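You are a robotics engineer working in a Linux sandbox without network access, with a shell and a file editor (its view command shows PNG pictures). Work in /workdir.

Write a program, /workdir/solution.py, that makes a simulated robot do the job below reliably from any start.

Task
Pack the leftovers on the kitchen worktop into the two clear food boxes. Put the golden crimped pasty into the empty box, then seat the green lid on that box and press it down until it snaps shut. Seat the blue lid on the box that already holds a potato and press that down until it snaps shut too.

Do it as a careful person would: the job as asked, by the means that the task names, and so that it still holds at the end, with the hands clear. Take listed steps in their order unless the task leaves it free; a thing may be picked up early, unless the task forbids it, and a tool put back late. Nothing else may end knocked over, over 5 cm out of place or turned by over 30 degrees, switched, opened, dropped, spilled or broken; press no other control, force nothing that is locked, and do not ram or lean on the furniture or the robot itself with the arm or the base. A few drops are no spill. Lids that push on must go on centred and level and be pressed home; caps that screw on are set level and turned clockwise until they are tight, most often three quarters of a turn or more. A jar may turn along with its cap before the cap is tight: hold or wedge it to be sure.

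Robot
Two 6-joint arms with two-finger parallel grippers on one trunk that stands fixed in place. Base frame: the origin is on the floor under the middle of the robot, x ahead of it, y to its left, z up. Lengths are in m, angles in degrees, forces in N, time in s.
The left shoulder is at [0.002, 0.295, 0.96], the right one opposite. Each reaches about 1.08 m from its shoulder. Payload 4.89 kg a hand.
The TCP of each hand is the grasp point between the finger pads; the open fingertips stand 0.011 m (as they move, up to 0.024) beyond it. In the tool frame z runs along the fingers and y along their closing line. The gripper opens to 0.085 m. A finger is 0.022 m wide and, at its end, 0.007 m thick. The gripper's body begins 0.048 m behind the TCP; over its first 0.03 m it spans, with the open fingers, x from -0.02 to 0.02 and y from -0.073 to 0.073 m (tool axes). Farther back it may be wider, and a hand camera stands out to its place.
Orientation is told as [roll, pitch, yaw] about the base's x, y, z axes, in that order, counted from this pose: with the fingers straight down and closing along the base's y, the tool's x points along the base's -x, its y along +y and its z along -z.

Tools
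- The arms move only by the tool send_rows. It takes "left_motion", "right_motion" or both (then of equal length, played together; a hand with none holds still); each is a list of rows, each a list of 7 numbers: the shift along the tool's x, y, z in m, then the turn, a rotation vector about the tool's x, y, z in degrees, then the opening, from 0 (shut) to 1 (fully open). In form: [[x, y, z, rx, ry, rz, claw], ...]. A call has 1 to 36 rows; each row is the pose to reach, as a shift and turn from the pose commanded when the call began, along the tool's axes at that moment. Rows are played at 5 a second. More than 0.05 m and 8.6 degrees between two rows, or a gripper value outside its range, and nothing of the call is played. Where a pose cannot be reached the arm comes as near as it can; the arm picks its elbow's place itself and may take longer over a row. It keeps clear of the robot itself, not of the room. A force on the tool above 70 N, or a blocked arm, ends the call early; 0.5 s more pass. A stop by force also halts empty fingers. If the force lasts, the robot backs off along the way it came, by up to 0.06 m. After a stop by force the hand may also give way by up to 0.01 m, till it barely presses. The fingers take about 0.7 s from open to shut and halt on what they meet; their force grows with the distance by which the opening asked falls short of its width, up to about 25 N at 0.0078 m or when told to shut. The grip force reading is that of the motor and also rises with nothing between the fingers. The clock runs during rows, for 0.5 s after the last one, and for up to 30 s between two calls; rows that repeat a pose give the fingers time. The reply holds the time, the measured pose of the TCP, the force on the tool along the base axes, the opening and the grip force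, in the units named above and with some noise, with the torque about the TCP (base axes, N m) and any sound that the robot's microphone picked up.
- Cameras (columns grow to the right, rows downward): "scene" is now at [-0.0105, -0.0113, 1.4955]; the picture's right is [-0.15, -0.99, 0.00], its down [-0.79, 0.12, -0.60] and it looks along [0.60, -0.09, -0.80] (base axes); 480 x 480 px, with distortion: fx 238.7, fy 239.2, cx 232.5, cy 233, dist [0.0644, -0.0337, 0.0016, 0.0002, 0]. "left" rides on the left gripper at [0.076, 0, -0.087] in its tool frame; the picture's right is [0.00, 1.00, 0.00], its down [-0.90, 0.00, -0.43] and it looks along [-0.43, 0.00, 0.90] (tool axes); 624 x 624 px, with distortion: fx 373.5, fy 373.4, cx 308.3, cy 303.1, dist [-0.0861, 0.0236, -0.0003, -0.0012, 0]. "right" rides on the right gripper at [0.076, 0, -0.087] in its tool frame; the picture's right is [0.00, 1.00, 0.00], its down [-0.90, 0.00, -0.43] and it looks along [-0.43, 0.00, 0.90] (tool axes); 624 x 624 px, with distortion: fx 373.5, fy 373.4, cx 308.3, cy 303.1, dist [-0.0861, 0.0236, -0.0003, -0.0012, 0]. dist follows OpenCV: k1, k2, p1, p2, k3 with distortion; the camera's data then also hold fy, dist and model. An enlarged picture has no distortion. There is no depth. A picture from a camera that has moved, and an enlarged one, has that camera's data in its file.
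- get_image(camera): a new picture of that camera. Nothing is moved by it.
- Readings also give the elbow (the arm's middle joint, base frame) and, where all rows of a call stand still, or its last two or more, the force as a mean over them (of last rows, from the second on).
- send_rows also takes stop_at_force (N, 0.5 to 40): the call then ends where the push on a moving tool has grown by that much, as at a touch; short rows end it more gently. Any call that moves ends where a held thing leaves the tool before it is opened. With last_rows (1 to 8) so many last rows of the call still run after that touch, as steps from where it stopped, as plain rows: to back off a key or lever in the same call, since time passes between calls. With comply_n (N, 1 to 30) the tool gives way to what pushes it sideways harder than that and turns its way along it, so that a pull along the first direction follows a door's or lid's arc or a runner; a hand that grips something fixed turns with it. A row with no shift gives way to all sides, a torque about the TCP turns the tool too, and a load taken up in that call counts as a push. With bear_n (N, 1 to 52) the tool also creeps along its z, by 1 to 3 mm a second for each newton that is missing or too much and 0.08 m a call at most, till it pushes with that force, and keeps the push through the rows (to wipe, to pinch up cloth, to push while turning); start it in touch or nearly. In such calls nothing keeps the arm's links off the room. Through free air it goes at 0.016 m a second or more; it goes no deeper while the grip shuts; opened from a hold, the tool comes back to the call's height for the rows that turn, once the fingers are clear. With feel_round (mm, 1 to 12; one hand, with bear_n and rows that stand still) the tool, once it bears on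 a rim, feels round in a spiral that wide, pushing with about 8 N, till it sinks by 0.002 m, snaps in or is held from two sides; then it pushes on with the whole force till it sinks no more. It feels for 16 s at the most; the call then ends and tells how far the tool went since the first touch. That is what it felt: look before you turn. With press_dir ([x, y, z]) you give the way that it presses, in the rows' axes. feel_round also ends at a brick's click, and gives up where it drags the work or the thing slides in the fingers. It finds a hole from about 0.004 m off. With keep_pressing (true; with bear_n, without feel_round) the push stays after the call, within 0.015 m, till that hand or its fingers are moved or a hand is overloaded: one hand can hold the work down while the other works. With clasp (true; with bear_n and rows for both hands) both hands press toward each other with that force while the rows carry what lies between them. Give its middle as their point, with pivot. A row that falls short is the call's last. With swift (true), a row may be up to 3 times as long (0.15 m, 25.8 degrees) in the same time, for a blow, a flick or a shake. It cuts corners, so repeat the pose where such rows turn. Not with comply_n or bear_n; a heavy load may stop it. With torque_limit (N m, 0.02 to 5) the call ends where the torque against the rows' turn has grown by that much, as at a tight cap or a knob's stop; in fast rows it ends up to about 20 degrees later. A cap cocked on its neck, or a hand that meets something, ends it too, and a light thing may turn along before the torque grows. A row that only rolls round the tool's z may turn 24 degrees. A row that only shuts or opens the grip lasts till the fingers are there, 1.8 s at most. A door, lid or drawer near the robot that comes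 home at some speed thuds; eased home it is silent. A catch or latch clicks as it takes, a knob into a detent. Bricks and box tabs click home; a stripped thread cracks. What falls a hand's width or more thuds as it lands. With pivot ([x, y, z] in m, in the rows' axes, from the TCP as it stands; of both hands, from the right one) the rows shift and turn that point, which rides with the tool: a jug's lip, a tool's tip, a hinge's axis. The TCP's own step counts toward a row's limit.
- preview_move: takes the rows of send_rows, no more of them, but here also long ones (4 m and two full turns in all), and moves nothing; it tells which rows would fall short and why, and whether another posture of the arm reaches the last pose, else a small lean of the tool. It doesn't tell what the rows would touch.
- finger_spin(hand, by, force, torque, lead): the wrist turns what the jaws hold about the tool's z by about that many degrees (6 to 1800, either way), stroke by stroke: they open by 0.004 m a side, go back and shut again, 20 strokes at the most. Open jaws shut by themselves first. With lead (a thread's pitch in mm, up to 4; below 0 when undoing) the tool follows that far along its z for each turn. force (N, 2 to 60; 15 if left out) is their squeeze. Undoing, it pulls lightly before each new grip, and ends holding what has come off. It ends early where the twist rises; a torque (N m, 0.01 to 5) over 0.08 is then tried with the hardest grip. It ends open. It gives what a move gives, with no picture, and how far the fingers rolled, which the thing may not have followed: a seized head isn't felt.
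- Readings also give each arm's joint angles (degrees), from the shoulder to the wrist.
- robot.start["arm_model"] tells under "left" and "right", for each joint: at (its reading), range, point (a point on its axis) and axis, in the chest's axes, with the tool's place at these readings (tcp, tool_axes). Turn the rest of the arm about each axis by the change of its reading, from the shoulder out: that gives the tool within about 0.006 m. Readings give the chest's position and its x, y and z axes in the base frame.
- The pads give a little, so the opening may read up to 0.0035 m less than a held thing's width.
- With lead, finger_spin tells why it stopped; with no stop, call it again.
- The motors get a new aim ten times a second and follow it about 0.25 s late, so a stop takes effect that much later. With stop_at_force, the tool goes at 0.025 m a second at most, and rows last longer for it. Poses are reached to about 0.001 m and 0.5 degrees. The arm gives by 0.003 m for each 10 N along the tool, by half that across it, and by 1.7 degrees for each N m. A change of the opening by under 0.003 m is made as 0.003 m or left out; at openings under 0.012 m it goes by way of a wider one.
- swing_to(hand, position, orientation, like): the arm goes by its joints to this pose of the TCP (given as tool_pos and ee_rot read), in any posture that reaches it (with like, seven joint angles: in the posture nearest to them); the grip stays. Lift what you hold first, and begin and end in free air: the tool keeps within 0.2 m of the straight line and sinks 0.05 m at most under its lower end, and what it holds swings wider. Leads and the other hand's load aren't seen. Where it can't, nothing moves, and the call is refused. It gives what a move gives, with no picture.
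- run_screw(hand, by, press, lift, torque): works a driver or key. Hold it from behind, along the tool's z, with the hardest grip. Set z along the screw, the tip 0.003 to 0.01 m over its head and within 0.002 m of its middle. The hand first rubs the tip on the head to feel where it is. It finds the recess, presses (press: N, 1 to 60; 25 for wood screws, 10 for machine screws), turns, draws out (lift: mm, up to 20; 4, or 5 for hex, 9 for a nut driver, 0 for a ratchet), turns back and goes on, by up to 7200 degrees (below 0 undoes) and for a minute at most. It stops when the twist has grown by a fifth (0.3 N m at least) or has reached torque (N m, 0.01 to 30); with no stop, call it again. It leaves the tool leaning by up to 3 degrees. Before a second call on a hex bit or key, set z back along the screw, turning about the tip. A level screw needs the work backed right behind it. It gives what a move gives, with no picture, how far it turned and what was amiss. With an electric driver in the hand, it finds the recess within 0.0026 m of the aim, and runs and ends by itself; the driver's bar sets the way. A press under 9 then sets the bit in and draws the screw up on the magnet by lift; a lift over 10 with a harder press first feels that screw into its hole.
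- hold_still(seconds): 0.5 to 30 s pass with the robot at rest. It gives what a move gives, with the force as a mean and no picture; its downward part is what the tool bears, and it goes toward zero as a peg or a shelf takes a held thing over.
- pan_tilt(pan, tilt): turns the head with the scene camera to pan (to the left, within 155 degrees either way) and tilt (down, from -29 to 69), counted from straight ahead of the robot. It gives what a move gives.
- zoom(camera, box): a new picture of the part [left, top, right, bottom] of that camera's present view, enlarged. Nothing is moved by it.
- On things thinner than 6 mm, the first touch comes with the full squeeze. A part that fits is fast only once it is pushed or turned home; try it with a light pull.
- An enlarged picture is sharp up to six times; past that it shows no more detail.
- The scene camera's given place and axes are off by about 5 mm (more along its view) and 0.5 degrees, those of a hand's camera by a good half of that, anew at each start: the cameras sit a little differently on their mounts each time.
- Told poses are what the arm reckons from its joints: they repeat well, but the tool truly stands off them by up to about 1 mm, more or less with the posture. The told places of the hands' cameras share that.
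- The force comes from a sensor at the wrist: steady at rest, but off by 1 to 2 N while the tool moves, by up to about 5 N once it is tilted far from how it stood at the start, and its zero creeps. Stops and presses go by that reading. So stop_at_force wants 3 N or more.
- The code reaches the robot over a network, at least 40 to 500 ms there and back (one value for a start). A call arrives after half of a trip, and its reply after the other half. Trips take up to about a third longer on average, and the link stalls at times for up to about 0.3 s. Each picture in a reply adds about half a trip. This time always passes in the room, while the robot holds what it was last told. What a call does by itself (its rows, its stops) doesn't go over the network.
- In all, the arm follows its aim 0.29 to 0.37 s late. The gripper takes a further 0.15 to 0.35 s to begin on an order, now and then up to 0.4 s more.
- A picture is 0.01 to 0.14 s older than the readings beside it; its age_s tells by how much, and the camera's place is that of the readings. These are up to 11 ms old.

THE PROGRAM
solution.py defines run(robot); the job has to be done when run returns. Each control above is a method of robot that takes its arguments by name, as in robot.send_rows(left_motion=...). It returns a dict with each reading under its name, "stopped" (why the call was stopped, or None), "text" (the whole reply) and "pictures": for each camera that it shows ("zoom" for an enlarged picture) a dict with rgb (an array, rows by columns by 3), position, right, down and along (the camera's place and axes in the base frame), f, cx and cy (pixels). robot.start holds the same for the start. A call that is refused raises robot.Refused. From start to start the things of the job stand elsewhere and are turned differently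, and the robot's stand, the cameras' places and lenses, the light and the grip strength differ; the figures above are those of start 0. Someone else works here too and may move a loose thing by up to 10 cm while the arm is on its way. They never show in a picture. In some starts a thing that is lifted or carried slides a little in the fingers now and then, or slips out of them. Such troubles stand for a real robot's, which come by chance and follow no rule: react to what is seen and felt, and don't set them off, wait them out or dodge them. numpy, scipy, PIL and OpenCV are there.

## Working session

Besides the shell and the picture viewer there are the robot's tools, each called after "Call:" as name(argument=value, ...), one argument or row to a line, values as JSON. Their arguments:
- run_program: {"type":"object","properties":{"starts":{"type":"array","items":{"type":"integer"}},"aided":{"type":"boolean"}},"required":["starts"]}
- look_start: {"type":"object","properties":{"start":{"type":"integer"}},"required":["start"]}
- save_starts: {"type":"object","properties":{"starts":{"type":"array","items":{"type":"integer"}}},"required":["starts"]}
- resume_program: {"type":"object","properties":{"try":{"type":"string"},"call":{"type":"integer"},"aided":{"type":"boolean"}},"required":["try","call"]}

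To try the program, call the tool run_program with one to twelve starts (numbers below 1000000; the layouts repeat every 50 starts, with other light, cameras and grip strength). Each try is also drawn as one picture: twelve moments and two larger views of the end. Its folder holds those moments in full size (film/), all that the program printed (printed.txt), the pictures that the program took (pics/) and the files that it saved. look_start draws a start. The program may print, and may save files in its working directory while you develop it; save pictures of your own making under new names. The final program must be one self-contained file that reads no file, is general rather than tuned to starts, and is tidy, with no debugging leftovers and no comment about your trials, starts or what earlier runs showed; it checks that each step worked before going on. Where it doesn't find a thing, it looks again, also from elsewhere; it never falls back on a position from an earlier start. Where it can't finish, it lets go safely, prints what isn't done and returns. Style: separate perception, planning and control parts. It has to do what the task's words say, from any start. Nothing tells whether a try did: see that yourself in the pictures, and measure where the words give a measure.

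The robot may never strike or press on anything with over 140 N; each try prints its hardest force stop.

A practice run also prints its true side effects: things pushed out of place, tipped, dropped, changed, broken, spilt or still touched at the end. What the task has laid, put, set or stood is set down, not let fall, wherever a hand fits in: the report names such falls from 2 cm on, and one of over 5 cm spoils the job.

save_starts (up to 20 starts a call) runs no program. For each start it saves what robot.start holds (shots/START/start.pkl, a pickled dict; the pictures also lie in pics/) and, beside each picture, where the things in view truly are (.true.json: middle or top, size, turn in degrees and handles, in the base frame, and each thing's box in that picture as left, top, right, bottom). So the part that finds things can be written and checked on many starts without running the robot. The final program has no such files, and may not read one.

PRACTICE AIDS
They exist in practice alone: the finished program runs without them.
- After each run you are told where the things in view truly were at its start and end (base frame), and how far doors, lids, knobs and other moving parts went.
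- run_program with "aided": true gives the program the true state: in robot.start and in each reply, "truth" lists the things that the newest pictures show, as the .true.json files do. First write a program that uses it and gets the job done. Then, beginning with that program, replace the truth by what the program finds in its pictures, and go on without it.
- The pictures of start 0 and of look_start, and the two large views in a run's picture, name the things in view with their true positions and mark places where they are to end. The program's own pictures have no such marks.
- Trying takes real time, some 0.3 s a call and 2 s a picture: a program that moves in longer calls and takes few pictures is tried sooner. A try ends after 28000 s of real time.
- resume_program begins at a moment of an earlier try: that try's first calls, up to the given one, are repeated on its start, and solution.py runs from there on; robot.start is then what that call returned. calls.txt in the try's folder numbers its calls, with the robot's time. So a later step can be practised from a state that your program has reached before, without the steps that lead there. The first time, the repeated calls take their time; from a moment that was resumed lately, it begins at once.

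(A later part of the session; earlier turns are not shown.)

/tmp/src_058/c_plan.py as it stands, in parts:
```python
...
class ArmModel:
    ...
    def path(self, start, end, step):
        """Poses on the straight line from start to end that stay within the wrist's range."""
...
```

View /tmp/m.png

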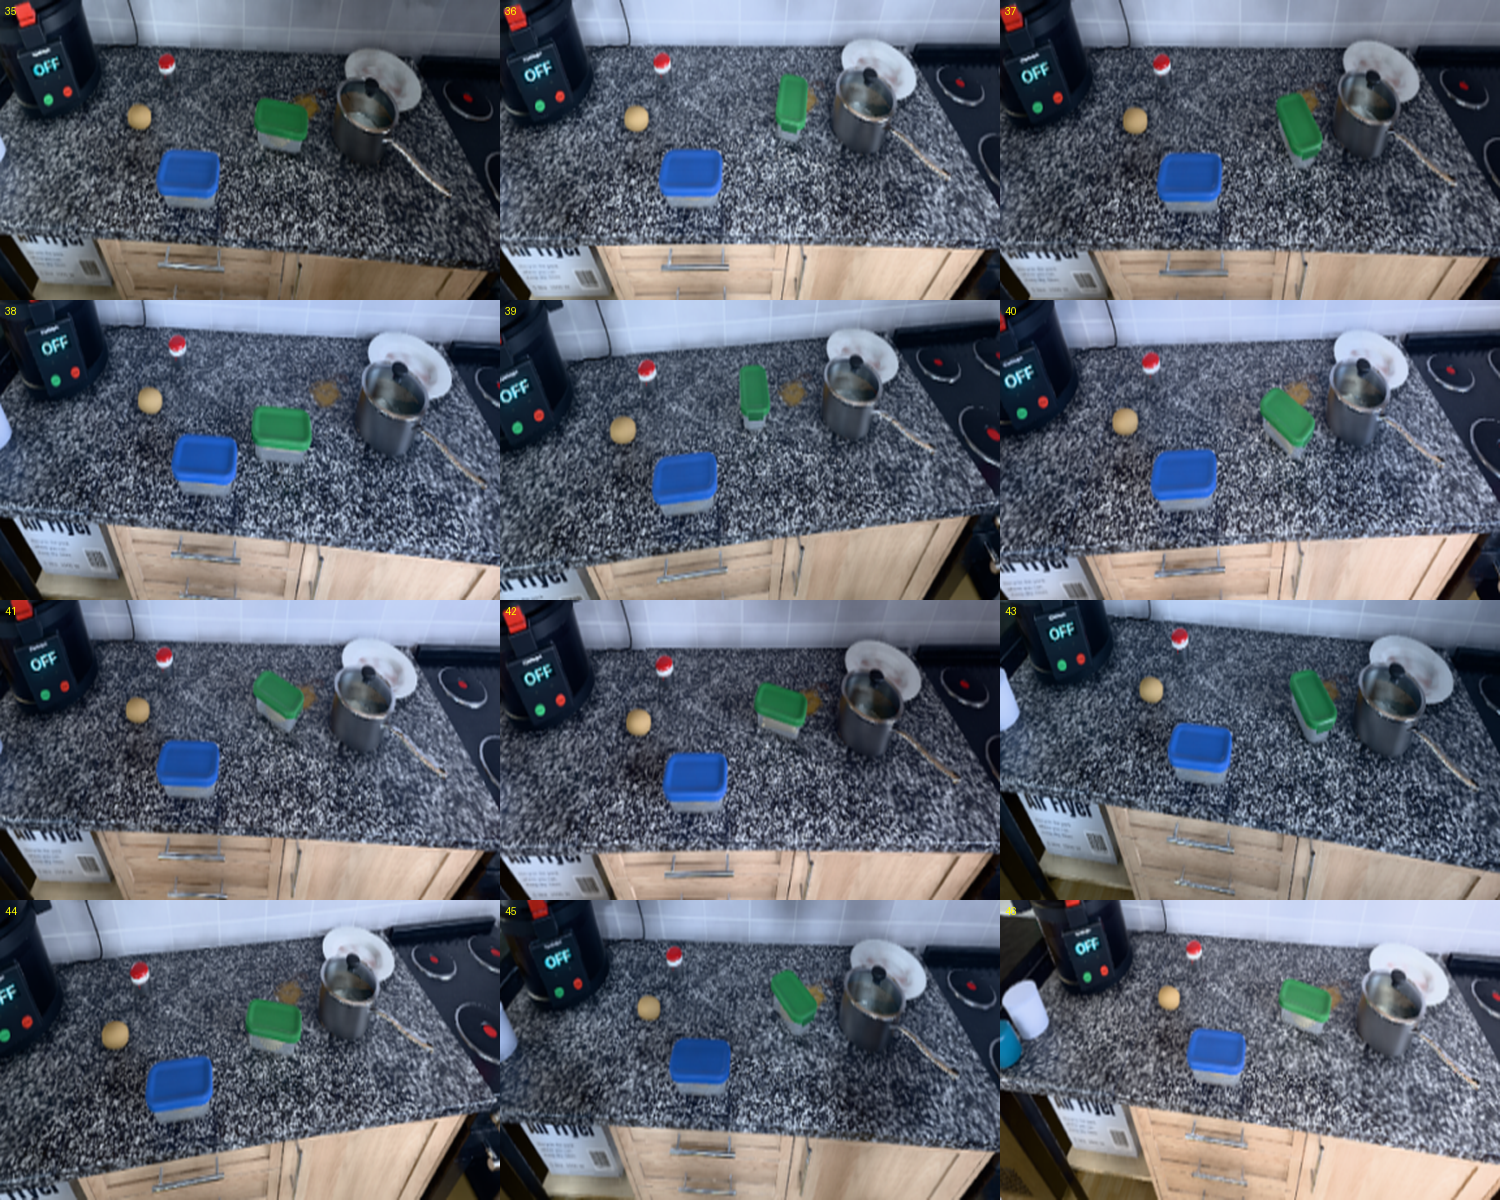

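Call:
run_program(
  starts=[47,48,49,1203,1205,1212,1215,1219,1224,1230,1231,1233],
)

```text
start 47: the program ran to its end; ended at 343 s after 156 calls; force stops 0; side effects: none; picture: runs/061_start47/film.png
truly, at the start (base frame, m): pasty middle [0.891, 0.136, 0.947], turned 31.0 degrees; food box middle [0.68, -0.067, 0.96], turned 43.0 degrees; food box middle [0.471, 0.192, 0.96], turned -84.0 degrees; baking potato middle [0.471, 0.192, 0.959], turned -84.0 degrees; lid middle [0.495, -0.147, 0.948], turned -84.0 degrees; lid middle [0.465, 0.363, 0.948], turned -84.0 degrees; baking potato middle [0.639, 0.43, 0.954], turned -84.0 degrees
truly, at the end (base frame, m): pasty middle [0.679, -0.06, 0.962], turned 48.0 degrees; food box middle [0.68, -0.066, 0.96], turned 44.0 degrees; food box middle [0.475, 0.189, 0.96], turned -84.0 degrees; second cooker-side wall cupboard cupboard door middle [0.715, 0.205, 1.678], turned to 0.0 degrees (shut 0.0, open 94.0)
truly, parts that move: second cooker-side wall cupboard cupboard door turns from 0 (shut) to 94 (open) degrees: 0 at the start, 0 to 0 on the way, 0 at the end; top north units drawer slides from 0 (shut) to 475 (open) mm: 0 at the start, 0 to 0 on the way, 0 at the end; dial turns from 0 (shut) to 355 (open) degrees: 0 at the start, 0 to 0 on the way, 0 at the end; second north units drawer slides from 0 (shut) to 475 (open) mm: 0 at the start, 0 to 0 on the way, 0 at the end; pressure cooker stop button slides from 0 (shut) to 3 (open) mm: -0 at the start, -0 to -0 on the way, -0 at the end; pressure cooker lid catch slides from 0 (shut) to 20 (open) mm: 0 at the start, 0 to 0 on the way, 0 at the end; pressure cooker start button slides from 0 (shut) to 3 (open)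 mm: -0 at the start, -0 to -0 on the way, -0 at the end
Setback: the pasty has been moved

start 48: the program ran to its end; ended at 476 s after 206 calls; force stops 0; side effects: none; picture: runs/061_start48/film.png
truly, at the start (base frame, m): pasty middle [0.798, -0.131, 0.947], turned -114.0 degrees; food box middle [0.618, -0.156, 0.96], turned 163.0 degrees; food box middle [0.468, 0.148, 0.96], turned -93.0 degrees; baking potato middle [0.468, 0.148, 0.959], turned -93.0 degrees; lid middle [0.486, 0.317, 0.948], turned -93.0 degrees; lid middle [0.443, -0.192, 0.948], turned -93.0 degrees; baking potato middle [0.668, 0.359, 0.954], turned -93.0 degrees; saucepan lid middle [0.631, -0.399, 1.045], turned -153.0 degrees
truly, at the end (base frame, m): pasty middle [0.623, -0.157, 0.962], turned 159.0 degrees; food box middle [0.624, -0.151, 0.96], turned 164.0 degrees; food box middle [0.472, 0.148, 0.96], turned -93.0 degrees; third cooker-side wall cupboard cupboard door middle [0.696, -0.22, 1.678], turned to 0.0 degrees (shut 0.0, open 94.0); second cooker-side wall cupboard cupboard door middle [0.711, 0.126, 1.678], turned to 0.0 degrees (shut 0.0, open 94.0)
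truly, parts that move: second cooker-side wall cupboard cupboard door turns from 0 (shut) to 94 (open) degrees: 0 at the start, 0 to 0 on the way, 0 at the end; third cooker-side wall cupboard cupboard door turns from 0 (shut) to 94 (open) degrees: 0 at the start, 0 to 0 on the way, 0 at the end; top north units drawer slides from 0 (shut) to 475 (open) mm: 0 at the start, 0 to 0 on the way, 0 at the end; dial turns from 0 (shut) to 355 (open) degrees: 0 at the start, 0 to 0 on the way, 0 at the end; second north units drawer slides from 0 (shut) to 475 (open) mm: 0 at the start, 0 to 0 on the way, 0 at the end; pressure cooker stop button slides from 0 (shut) to 3 (open) mm: -0 at the start, -0 to -0 on the way, -0 at the end; pressure cooker lid catch slides from 0 (shut) to 20 (open) mm: 0 at the start, 0 to 0 on the way, 0 at the end; pressure cooker start button slides from 0 (shut) to 3 (open) mm: -0 at the start, -0 to -0 on the way, -0 at the end
Setback: stopped in row 7 (right hand): the held thing left the tool; the commanded pose is now the measured one
Setback: the pasty has been moved
Setback: the fingers did not come down where they should
Setback: the fingers did not come down where they should

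start 49: the program ran to its end; ended at 370 s after 145 calls; force stops 0; side effects: none; picture: runs/061_start49/film.png
truly, at the start (base frame, m): pasty middle [0.706, 0.311, 0.947], turned 5.0 degrees; food box middle [0.692, 0.043, 0.96], turned 80.0 degrees; food box middle [0.452, 0.224, 0.96], turned -84.0 degrees; lid middle [0.479, -0.115, 0.948], turned -84.0 degrees; lid middle [0.444, 0.394, 0.948], turned -84.0 degrees; baking potato middle [0.452, 0.224, 0.959], turned -84.0 degrees; saucepan lid middle [0.696, -0.292, 1.045], turned -144.0 degrees; baking potato middle [0.617, 0.463, 0.954], turned -84.0 degrees; saucepan middle [0.629, -0.341, 0.979], turned -144.0 degrees; pressure cooker lid catch middle [0.584, 0.721, 1.181], slid to 0.0 (shut 0.0, open 0.02)
truly, at the end (base frame, m): pasty middle [0.684, 0.046, 0.963], turned 75.0 degrees; food box middle [0.689, 0.044, 0.96], turned 80.0 degrees; food box middle [0.456, 0.225, 0.96], turned -84.0 degrees; second cooker-side wall cupboard cupboard door middle [0.696, 0.239, 1.678], turned to 0.0 degrees (shut 0.0, open 94.0); third cooker-side wall cupboard cupboard door middle [0.733, -0.105, 1.678], turned to 0.0 degrees (shut 0.0, open 94.0)
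truly, parts that move: pressure cooker lid catch slides from 0 (shut) to 20 (open) mm: 0 at the start, 0 to 0 on the way, 0 at the end; second cooker-side wall cupboard cupboard door turns from 0 (shut) to 94 (open) degrees: 0 at the start, 0 to 0 on the way, 0 at the end; third cooker-side wall cupboard cupboard door turns from 0 (shut) to 94 (open) degrees: 0 at the start, 0 to 0 on the way, 0 at the end; top north units drawer slides from 0 (shut) to 475 (open) mm: 0 at the start, 0 to 0 on the way, 0 at the end; dial turns from 0 (shut) to 355 (open) degrees: 0 at the start, 0 to 0 on the way, 0 at the end; second north units drawer slides from 0 (shut) to 475 (open) mm: 0 at the start, 0 to 0 on the way, 0 at the end; pressure cooker stop button slides from 0 (shut) to 3 (open) mm: -0 at the start, -0 to -0 on the way, -0 at the end; pressure cooker start button slides from 0 (shut) to 3 (open) mm: -0 at the start, -0 to -0 on the way, -0 at the end
Setback: the pasty has been moved

start 1203: the program ran to its end; ended at 484 s after 199 calls; force stops 0; side effects: none; picture: runs/061_start1203/film.png
truly, at the start (base frame, m): pasty middle [0.887, 0.083, 0.947], turned 47.0 degrees; food box middle [0.697, -0.105, 0.96], turned -28.0 degrees; food box middle [0.521, 0.19, 0.96], turned -87.0 degrees; lid middle [0.526, -0.15, 0.948], turned -87.0 degrees; baking potato middle [0.521, 0.19, 0.959], turned -87.0 degrees; lid middle [0.523, 0.36, 0.948], turned -87.0 degrees; saucepan lid middle [0.731, -0.339, 1.045], turned -147.0 degrees; saucepan middle [0.661, -0.384, 0.979], turned -147.0 degrees
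truly, at the end (base frame, m): food box middle [0.675, -0.156, 0.96], turned -29.0 degrees; food box middle [0.525, 0.189, 0.96], turned -89.0 degrees
truly, parts that move: top north units drawer slides from 0 (shut) to 475 (open) mm: 0 at the start, 0 to 0 on the way, 0 at the end; dial turns from 0 (shut) to 355 (open) degrees: 0 at the start, 0 to 0 on the way, 0 at the end; second north units drawer slides from 0 (shut) to 475 (open) mm: 0 at the start, 0 to 0 on the way, 0 at the end; pressure cooker stop button slides from 0 (shut) to 3 (open) mm: -0 at the start, -0 to -0 on the way, -0 at the end; pressure cooker lid catch slides from 0 (shut) to 20 (open) mm: 0 at the start, 0 to 0 on the way, 0 at the end; pressure cooker start button slides from 0 (shut) to 3 (open) mm: -0 at the start, -0 to -0 on the way, -0 at the end
Setback: stopped in row 6 (left hand): the held thing left the tool; the commanded pose is now the measured one
Setback: stopped in row 4 (right hand): the held thing left the tool; the commanded pose is now the measured one

start 1205: the program ran to its end; ended at 500 s after 196 calls; force stops 0; side effects: none; picture: runs/061_start1205/film.png
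truly, at the start (base frame, m): pasty middle [0.847, 0.034, 0.947], turned 132.0 degrees; food box middle [0.621, -0.19, 0.96], turned 163.0 degrees; food box middle [0.461, 0.142, 0.96], turned -91.0 degrees; saucepan lid middle [0.635, -0.401, 1.045], turned -151.0 degrees; lid middle [0.443, -0.198, 0.948], turned -91.0 degrees; saucepan middle [0.562, -0.441, 0.979], turned -151.0 degrees; baking potato middle [0.461, 0.142, 0.959], turned -91.0 degrees; lid middle [0.475, 0.312, 0.948], turned -91.0 degrees
truly, at the end (base frame, m): pasty middle [0.62, -0.188, 0.962], turned 167.0 degrees; food box middle [0.622, -0.183, 0.96], turned 162.0 degrees; food box middle [0.464, 0.142, 0.96], turned -91.0 degrees; third cooker-side wall cupboard cupboard door middle [0.696, -0.221, 1.678], turned to 0.0 degrees (shut 0.0, open 94.0); second cooker-side wall cupboard cupboard door middle [0.704, 0.125, 1.678], turned to 0.0 degrees (shut 0.0, open 94.0)
truly, parts that move: second cooker-side wall cupboard cupboard door turns from 0 (shut) to 94 (open) degrees: 0 at the start, 0 to 0 on the way, 0 at the end; third cooker-side wall cupboard cupboard door turns from 0 (shut) to 94 (open) degrees: 0 at the start, 0 to 0 on the way, 0 at the end; top north units drawer slides from 0 (shut) to 475 (open) mm: 0 at the start, 0 to 0 on the way, 0 at the end; dial turns from 0 (shut) to 355 (open) degrees: 0 at the start, 0 to 0 on the way, 0 at the end; second north units drawer slides from 0 (shut) to 475 (open) mm: 0 at the start, 0 to 0 on the way, 0 at the end; pressure cooker lid claw slides from 0 (shut) to 20 (open) mm: 0 at the start, 0 to 0 on the way, 0 at the end; pressure cooker stop button slides from 0 (shut) to 3 (open) mm: -0 at the start, -0 to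 -0 on the way, -0 at the end; pressure cooker lid catch slides from 0 (shut) to 20 (open) mm: 0 at the start, 0 to 0 on the way, 0 at the end
Setback: the pasty has been moved
Setback: stopped in row 4 (right hand): the held thing left the tool; the commanded pose is now the measured one
Setback: the green lid does not lie on the box

start 1212: the program ran to its end; ended at 309 s after 139 calls; force stops 0; side effects: none; picture: runs/061_start1212/film.png
truly, at the start (base frame, m): pasty middle [0.771, 0.072, 0.947], turned -174.0 degrees; food box middle [0.747, -0.213, 0.96], turned -31.0 degrees; food box middle [0.531, 0.094, 0.96], turned -93.0 degrees; baking potato middle [0.531, 0.094, 0.959], turned -93.0 degrees; lid middle [0.551, 0.263, 0.948], turned -93.0 degrees; lid middle [0.502, -0.245, 0.948], turned -93.0 degrees; baking potato middle [0.733, 0.303, 0.954], turned -93.0 degrees
truly, at the end (base frame, m): pasty middle [0.747, -0.216, 0.962], turned 146.0 degrees; food box middle [0.749, -0.211, 0.96], turned -29.0 degrees; food box middle [0.536, 0.093, 0.96], turned -93.0 degrees
truly, parts that move: top north units drawer slides from 0 (shut) to 475 (open) mm: 0 at the start, 0 to 0 on the way, 0 at the end; dial turns from 0 (shut) to 355 (open) degrees: 0 at the start, 0 to 0 on the way, 0 at the end; second north units drawer slides from 0 (shut) to 475 (open) mm: 0 at the start, 0 to 0 on the way, 0 at the end; third north units drawer slides from 0 (shut) to 475 (open) mm: 0 at the start, 0 to 0 on the way, 0 at the end; pressure cooker stop button slides from 0 (shut) to 3 (open) mm: -0 at the start, -0 to -0 on the way, -0 at the end; pressure cooker lid catch slides from 0 (shut) to 20 (open) mm: 0 at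 the start, 0 to 0 on the way, 0 at the end; pressure cooker start button slides from 0 (shut) to 3 (open) mm: -0 at the start, -0 to -0 on the way, -0 at the end

start 1215: the program ran to its end; ended at 302 s after 137 calls; force stops 0; side effects: none; picture: runs/061_start1215/film.png
truly, at the start (base frame, m): pasty middle [0.88, 0.008, 0.947], turned 76.0 degrees; food box middle [0.754, -0.238, 0.96], turned -31.0 degrees; food box middle [0.509, 0.041, 0.96], turned -96.0 degrees; lid middle [0.465, -0.296, 0.948], turned -96.0 degrees; saucepan lid middle [0.642, -0.513, 1.045], turned -156.0 degrees; baking potato middle [0.509, 0.041, 0.959], turned -96.0 degrees; lid middle [0.536, 0.209, 0.948], turned -96.0 degrees; saucepan middle [0.566, -0.547, 0.979], turned -156.0 degrees
truly, at the end (base frame, m): pasty middle [0.754, -0.234, 0.962], turned 153.0 degrees; food box middle [0.757, -0.23, 0.96], turned -32.0 degrees; food box middle [0.513, 0.042, 0.96], turned -96.0 degrees; third cooker-side wall cupboard cupboard door middle [0.716, -0.338, 1.678], turned to 0.0 degrees (shut 0.0, open 94.0)
truly, parts that move: third cooker-side wall cupboard cupboard door turns from 0 (shut) to 94 (open) degrees: 0 at the start, 0 to 0 on the way, 0 at the end; top north units drawer slides from 0 (shut) to 475 (open) mm: 0 at the start, 0 to 0 on the way, 0 at the end; dial turns from 0 (shut) to 355 (open) degrees: 0 at the start, 0 to 0 on the way, 0 at the end; second north units drawer slides from 0 (shut) to 475 (open) mm: 0 at the start, 0 to 0 on the way, 0 at the end; pressure cooker stop button slides from 0 (shut) to 3 (open) mm: -0 at the start, -0 to -0 on the way, -0 at the end; pressure cooker lid catch slides from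 0 (shut) to 20 (open) mm: 0 at the start, 0 to 0 on the way, 0 at the end; pressure cooker start button slides from 0 (shut) to 3 (open) mm: -0 at the start, -0 to -0 on the way, -0 at the end
Setback: the pasty has been moved

start 1219: the program ran to its end; ended at 441 s after 178 calls; force stops 0; side effects: none; picture: runs/061_start1219/film.png
truly, at the start (base frame, m): pasty middle [0.679, -0.009, 0.947], turned 80.0 degrees; food box middle [0.569, -0.041, 0.96], turned -91.0 degrees; food box middle [0.501, 0.14, 0.96], turned -91.0 degrees; lid middle [0.487, -0.2, 0.948], turned -91.0 degrees; baking potato middle [0.501, 0.14, 0.959], turned -91.0 degrees; lid middle [0.513, 0.31, 0.948], turned -91.0 degrees
truly, at the end (base frame, m): pasty middle [0.562, -0.04, 0.962], turned 89.0 degrees; food box middle [0.567, -0.041, 0.96], turned -89.0 degrees; food box middle [0.508, 0.142, 0.96], turned -91.0 degrees; third cooker-side wall cupboard cupboard door middle [0.74, -0.22, 1.678], turned to 0.0 degrees (shut 0.0, open 94.0)
truly, parts that move: third cooker-side wall cupboard cupboard door turns from 0 (shut) to 94 (open) degrees: 0 at the start, 0 to 0 on the way, 0 at the end; top north units drawer slides from 0 (shut) to 475 (open) mm: 0 at the start, 0 to 0 on the way, 0 at the end; dial turns from 0 (shut) to 355 (open) degrees: 0 at the start, 0 to 0 on the way, 0 at the end; second north units drawer slides from 0 (shut) to 475 (open) mm: 0 at the start, 0 to 0 on the way, 0 at the end; third north units drawer slides from 0 (shut) to 475 (open) mm: 0 at the start, 0 to 0 on the way, 0 at the end; pressure cooker stop button slides from 0 (shut) to 3 (open) mm: -0 at the start, -0 to -0 on the way, -0 at the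 end; pressure cooker lid catch slides from 0 (shut) to 20 (open) mm: 0 at the start, 0 to 0 on the way, 0 at the end; pressure cooker start button slides from 0 (shut) to 3 (open) mm: -0 at the start, -0 to -0 on the way, -0 at the end
Setback: stopped in row 10 (left hand): the held thing left the tool; the commanded pose is now the measured one
Setback: stopped in row 12 (left hand): the held thing left the tool; the commanded pose is now the measured one

start 1224: the program ran to its end; ended at 445 s after 202 calls; force stops 0; side effects: none; picture: runs/061_start1224/film.png
truly, at the start (base frame, m): pasty middle [0.709, 0.131, 0.947], turned 117.0 degrees; food box middle [0.745, -0.153, 0.96], turned -33.0 degrees; food box middle [0.501, 0.06, 0.96], turned -95.0 degrees; baking potato middle [0.501, 0.06, 0.959], turned -95.0 degrees; lid middle [0.459, -0.278, 0.948], turned -95.0 degrees; lid middle [0.527, 0.228, 0.948], turned -95.0 degrees
truly, at the end (base frame, m): pasty middle [0.747, -0.151, 0.963], turned 153.0 degrees; food box middle [0.748, -0.147, 0.96], turned -32.0 degrees; food box middle [0.505, 0.059, 0.96], turned -96.0 degrees; third cooker-side wall cupboard cupboard door middle [0.71, -0.318, 1.678], turned to 0.0 degrees (shut 0.0, open 94.0)
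truly, parts that move: third cooker-side wall cupboard cupboard door turns from 0 (shut) to 94 (open) degrees: 0 at the start, 0 to 0 on the way, 0 at the end; top north units drawer slides from 0 (shut) to 475 (open) mm: 0 at the start, 0 to 0 on the way, 0 at the end; dial turns from 0 (shut) to 355 (open) degrees: 0 at the start, 0 to 0 on the way, 0 at the end; second north units drawer slides from 0 (shut) to 475 (open) mm: 0 at the start, 0 to 0 on the way, 0 at the end; pressure cooker stop button slides from 0 (shut) to 3 (open) mm: -0 at the start, -0 to -0 on the way, -0 at the end; pressure cooker lid catch slides from 0 (shut) to 20 (open) mm: 0 at the start, 0 to 0 on the way, 0 at the end; pressure cooker lid claw slides from 0 (shut) to 20 (open) mm: 0 at the start, 0 to 0 on the way, 0 at the end; pressure cooker start button slides from 0 (shut) to 3 (open) mm: -0 at the start, -0 to -0 on the way, -0 at the end
Setback: stopped in row 6 (right hand): the held thing left the tool; the commanded pose is now the measured one
Setback: stopped in row 8 (right hand): the held thing left the tool; the commanded pose is now the measured one
Setback: stopped in row 4 (right hand): the held thing left the tool; the commanded pose is now the measured one
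Setback: stopped in row 7 (right hand): the held thing left the tool; the commanded pose is now the measured one

start 1230: the program ran to its end; ended at 307 s after 138 calls; force stops 0; side effects: none; picture: runs/061_start1230/film.png
truly, at the start (base frame, m): pasty middle [0.953, 0.174, 0.947], turned -125.0 degrees; food box middle [0.705, -0.113, 0.96], turned 158.0 degrees; food box middle [0.515, 0.171, 0.96], turned -88.0 degrees; lid middle [0.519, 0.341, 0.948], turned -88.0 degrees; baking potato middle [0.515, 0.171, 0.959], turned -88.0 degrees; lid middle [0.518, -0.169, 0.948], turned -88.0 degrees; baking potato middle [0.697, 0.398, 0.954], turned -88.0 degrees; saucepan lid middle [0.723, -0.36, 1.045], turned -148.0 degrees; pressure cooker lid catch middle [0.681, 0.658, 1.181], slid to 0.0 (shut 0.0, open 0.02); saucepan middle [0.652, -0.404, 0.979], turned -148.0 degrees
truly, at the end (base frame, m): food box middle [0.704, -0.113, 0.96], turned 159.0 degrees; food box middle [0.519, 0.171, 0.96], turned -88.0 degrees
truly, parts that move: pressure cooker lid catch slides from 0 (shut) to 20 (open) mm: 0 at the start, 0 to 0 on the way, 0 at the end; top north units drawer slides from 0 (shut) to 475 (open) mm: 0 at the start, 0 to 0 on the way, 0 at the end; dial turns from 0 (shut) to 355 (open) degrees: 0 at the start, 0 to 0 on the way, 0 at the end; second north units drawer slides from 0 (shut) to 475 (open) mm: 0 at the start, 0 to 0 on the way, 0 at the end; pressure cooker lid claw slides from 0 (shut) to 20 (open) mm: 0 at the start, 0 to 0 on the way, 0 at the end; pressure cooker stop button slides from 0 (shut) to 3 (open) mm: -0 at the start, -0 to -0 on the way, -0 at the end; pressure cooker start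 button slides from 0 (shut) to 3 (open) mm: -0 at the start, -0 to -0 on the way, -0 at the end

start 1231: the program ran to its end; ended at 330 s after 152 calls; force stops 0; side effects: none; picture: runs/061_start1231/film.png
truly, at the start (base frame, m): pasty middle [0.817, -0.256, 0.947], turned 158.0 degrees; food box middle [0.591, -0.145, 0.96], turned 1.0 degrees; food box middle [0.495, 0.043, 0.96], turned -94.0 degrees; lid middle [0.458, -0.295, 0.948], turned -94.0 degrees; baking potato middle [0.495, 0.043, 0.959], turned -94.0 degrees; saucepan lid middle [0.639, -0.509, 1.045], turned -154.0 degrees; lid middle [0.518, 0.212, 0.948], turned -94.0 degrees; saucepan middle [0.564, -0.544, 0.979], turned -154.0 degrees
truly, at the end (base frame, m): pasty middle [0.593, -0.141, 0.966], turned -176.0 degrees; food box middle [0.594, -0.14, 0.96], turned 2.0 degrees; food box middle [0.491, 0.043, 0.96], turned -94.0 degrees; third cooker-side wall cupboard cupboard door middle [0.71, -0.332, 1.678], turned to 0.0 degrees (shut 0.0, open 94.0)
truly, parts that move: third cooker-side wall cupboard cupboard door turns from 0 (shut) to 94 (open) degrees: 0 at the start, 0 to 0 on the way, 0 at the end; top north units drawer slides from 0 (shut) to 475 (open) mm: 0 at the start, 0 to 0 on the way, 0 at the end; dial turns from 0 (shut) to 355 (open) degrees: 0 at the start, 0 to 0 on the way, 0 at the end; second north units drawer slides from 0 (shut) to 475 (open) mm: 0 at the start, 0 to 0 on the way, 0 at the end; pressure cooker stop button slides from 0 (shut) to 3 (open) mm: -0 at the start, -0 to -0 on the way, -0 at the end; pressure cooker lid catch slides from 0 (shut) to 20 (open) mm: 0 at the start, 0 to 0 on the way, 0 at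 the end; pressure cooker start button slides from 0 (shut) to 3 (open) mm: -0 at the start, -0 to -0 on the way, -0 at the end
Setback: stopped in row 11 (right hand): the held thing left the tool; the commanded pose is now the measured one

start 1233: the program ran to its end; ended at 297 s after 139 calls; force stops 0; side effects: none; picture: runs/061_start1233/film.png
truly, at the start (base frame, m): pasty middle [0.823, 0.252, 0.947], turned -66.0 degrees; food box middle [0.53, 0.018, 0.96], turned -6.0 degrees; food box middle [0.473, 0.176, 0.96], turned -87.0 degrees; lid middle [0.475, 0.346, 0.948], turned -87.0 degrees; lid middle [0.48, -0.164, 0.948], turned -87.0 degrees; baking potato middle [0.473, 0.176, 0.959], turned -87.0 degrees; baking potato middle [0.652, 0.405, 0.954], turned -87.0 degrees; pressure cooker lid catch middle [0.634, 0.665, 1.181], slid to 0.0 (shut 0.0, open 0.02)
truly, at the end (base frame, m): food box middle [0.53, 0.022, 0.96], turned -6.0 degrees; food box middle [0.478, 0.177, 0.96], turned -87.0 degrees; second cooker-side wall cupboard cupboard door middle [0.717, 0.177, 1.678], turned to 0.0 degrees (shut 0.0, open 94.0); third cooker-side wall cupboard cupboard door middle [0.735, -0.169, 1.678], turned to 0.0 degrees (shut 0.0, open 94.0)
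truly, parts that move: pressure cooker lid catch slides from 0 (shut) to 20 (open) mm: 0 at the start, 0 to 0 on the way, 0 at the end; second cooker-side wall cupboard cupboard door turns from 0 (shut) to 94 (open) degrees: 0 at the start, 0 to 0 on the way, 0 at the end; third cooker-side wall cupboard cupboard door turns from 0 (shut) to 94 (open) degrees: 0 at the start, 0 to 0 on the way, 0 at the end; top north units drawer slides from 0 (shut) to 475 (open) mm: 0 at the start, 0 to 0 on the way, 0 at the end; dial turns from 0 (shut) to 355 (open) degrees: 0 at the start, 0 to 0 on the way, 0 at the end; second north units drawer slides from 0 (shut) to 475 (open) mm: 0 at the start, 0 to 0 on the way, 0 at the end; pressure cooker stop button slides from 0 (shut) to 3 (open) mm: -0 at the start, -0 to -0 on the way, -0 at the end; pressure cooker start button slides from 0 (shut) to 3 (open) mm: -0 at the start, -0 to -0 on the way, -0 at the end
```

```bash
cd /workdir; python3 - <<'EOF'
from PIL import Image, ImageDraw
import glob,os
S=[47,48,49,1203,1205,1212,1215,1219,1224,1230,1231,1233]
im=Image.new('RGB',(1500,1200))
for i,s in enumerate(S):
    f=sorted(glob.glob(f'runs/061_start{s}/film/*.png'))[-1]
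    a=Image.open(f); w,h=a.size
    c=a.crop((int(.2*w),int(.33*h),int(.8*w),int(.69*h))).resize((500,300),Image.LANCZOS)
    ImageDraw.Draw(c).text((5,5),str(s),fill='yellow')
    im.paste(c,((i%3)*500,(i//3)*300))
im.save('/tmp/m.png')
def sheet(runs,out,n=10,z=150):
    rows=[]
    for r in runs:
        fs=[f for f in sorted(glob.glob(f'runs/{r}/pics/*.png')) if ('left' in f or 'right' in f) and '/000' not in f][3:]
        fs+=[None]*(-len(fs)%n); rows+=[(r,f) for f in fs]
    im=Image.new('RGB',(n*z,len(rows)//n*z))
    for i,(r,f) in enumerate(rows):
        if f:
            c=Image.open(f).resize((z,z),Image.LANCZOS); ImageDraw.Draw(c).text((3,z-12),r[9:]+' '+os.path.basename(f)[:5],fill='yellow'); im.paste(c,(i%n*z,i//n*z))
    im.save(out)
sheet(['061_start1203','061_start1230','061_start1233','061_start48'],'/tmp/m2.png')
EOF
```

```text
(no output)
```

View /tmp/m.png

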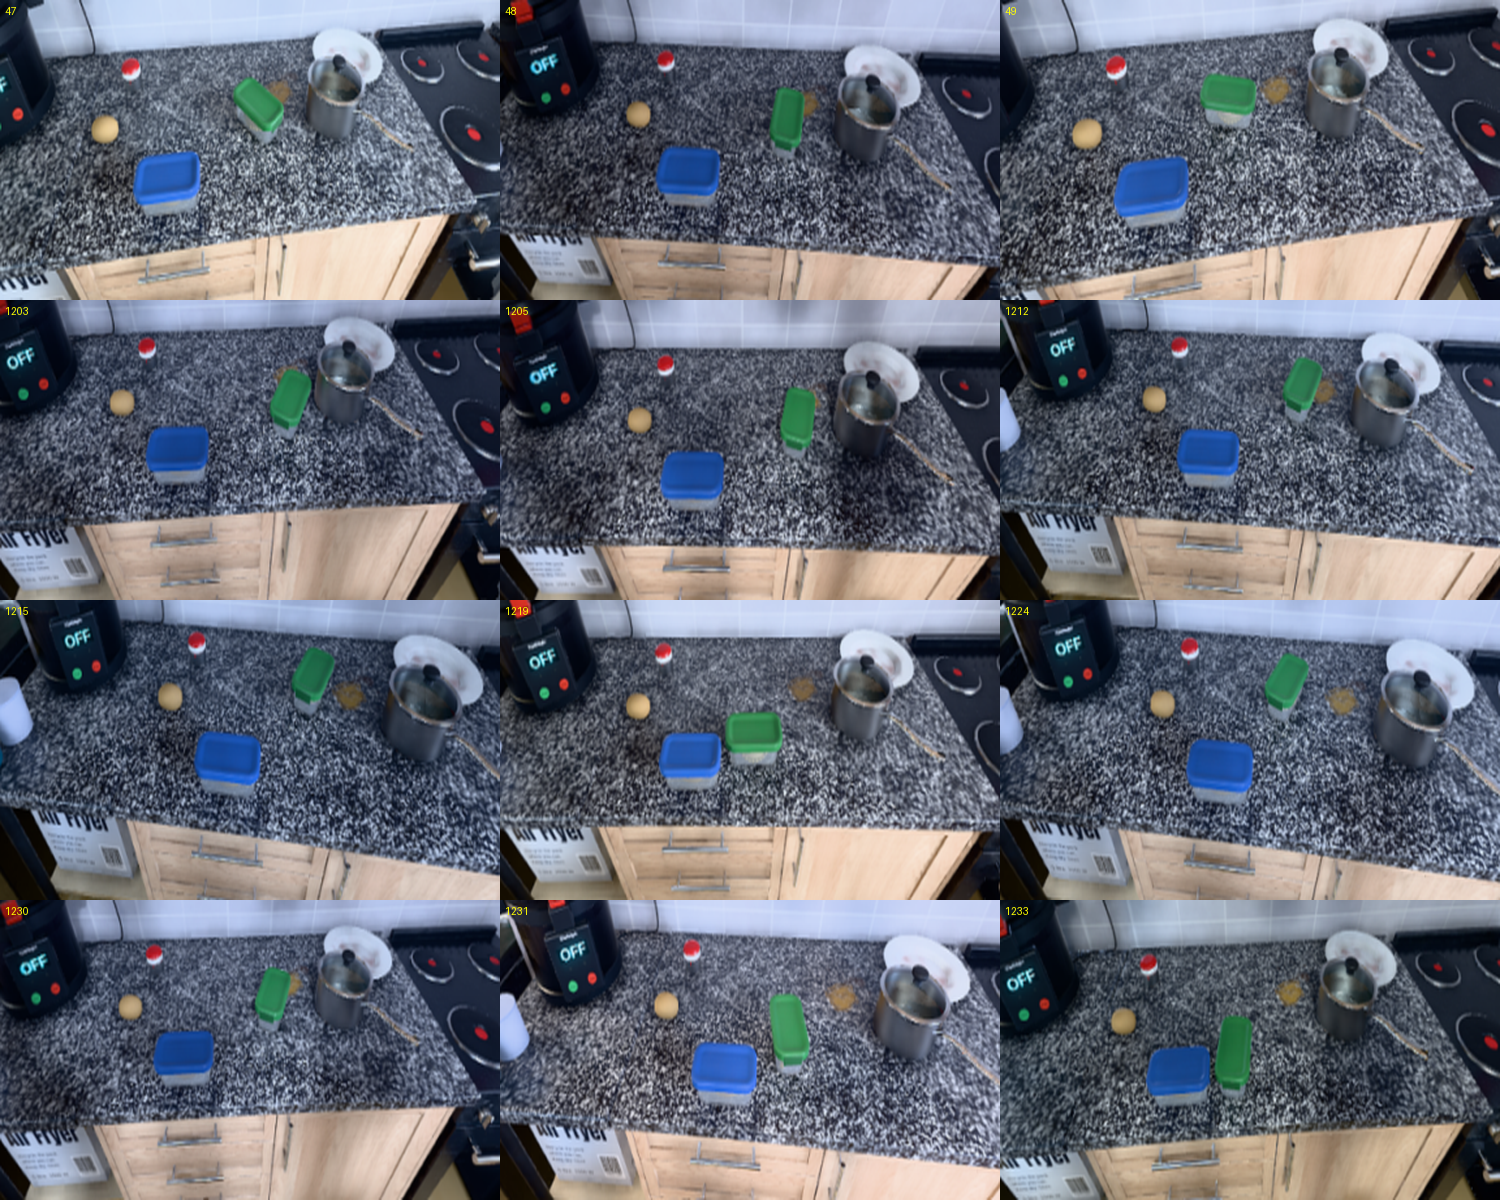

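View /tmp/m2.png

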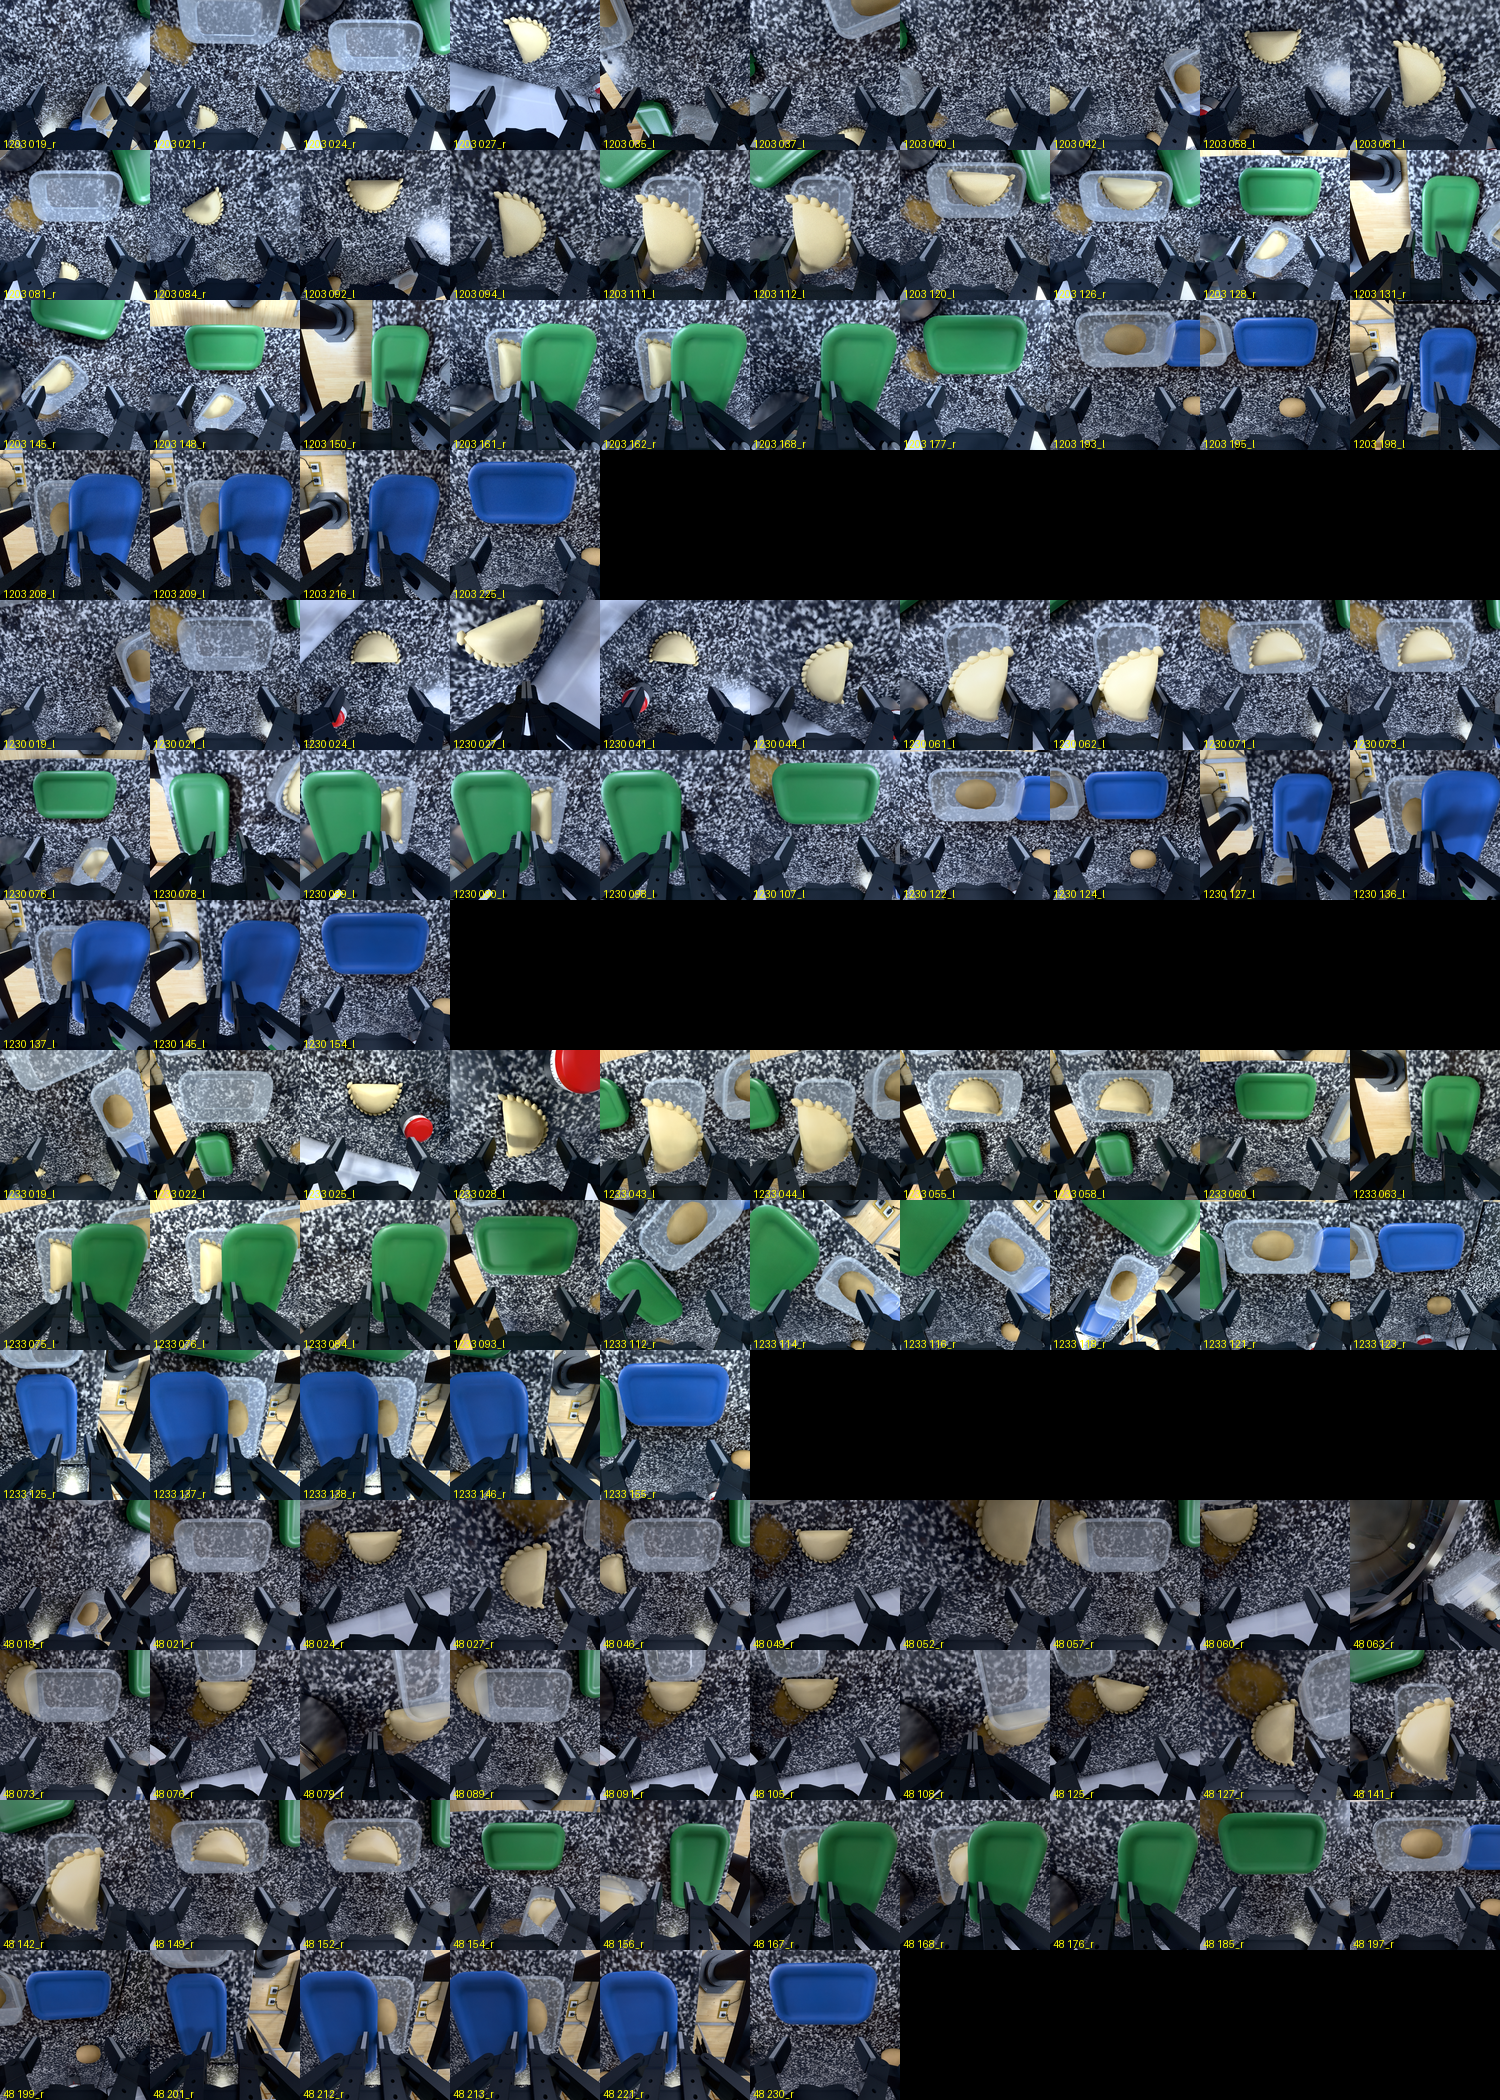

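```bash
cd /workdir && md5sum solution.py runs/060_start35/solution.py runs/061_start47/solution.py; cat runs/06[01]_*/printed.txt | sed 's/stopped in row[^:]*: //' | sort | uniq -c; grep -l "left the tool" runs/06[01]_*/printed.txt | wc -l
```

```text
4c8af9d2414c9052ec7e93f4e8ee6f46  solution.py
4c8af9d2414c9052ec7e93f4e8ee6f46  runs/060_start35/solution.py
4c8af9d2414c9052ec7e93f4e8ee6f46  runs/061_start47/solution.py
      2 Setback: the fingers did not come down where they should
      1 Setback: the fingers missed the lid's rim
      1 Setback: the green lid does not lie on the box
     14 Setback: the held thing left the tool; the commanded pose is now the measured one
      8 Setback: the pasty has been moved
7
```

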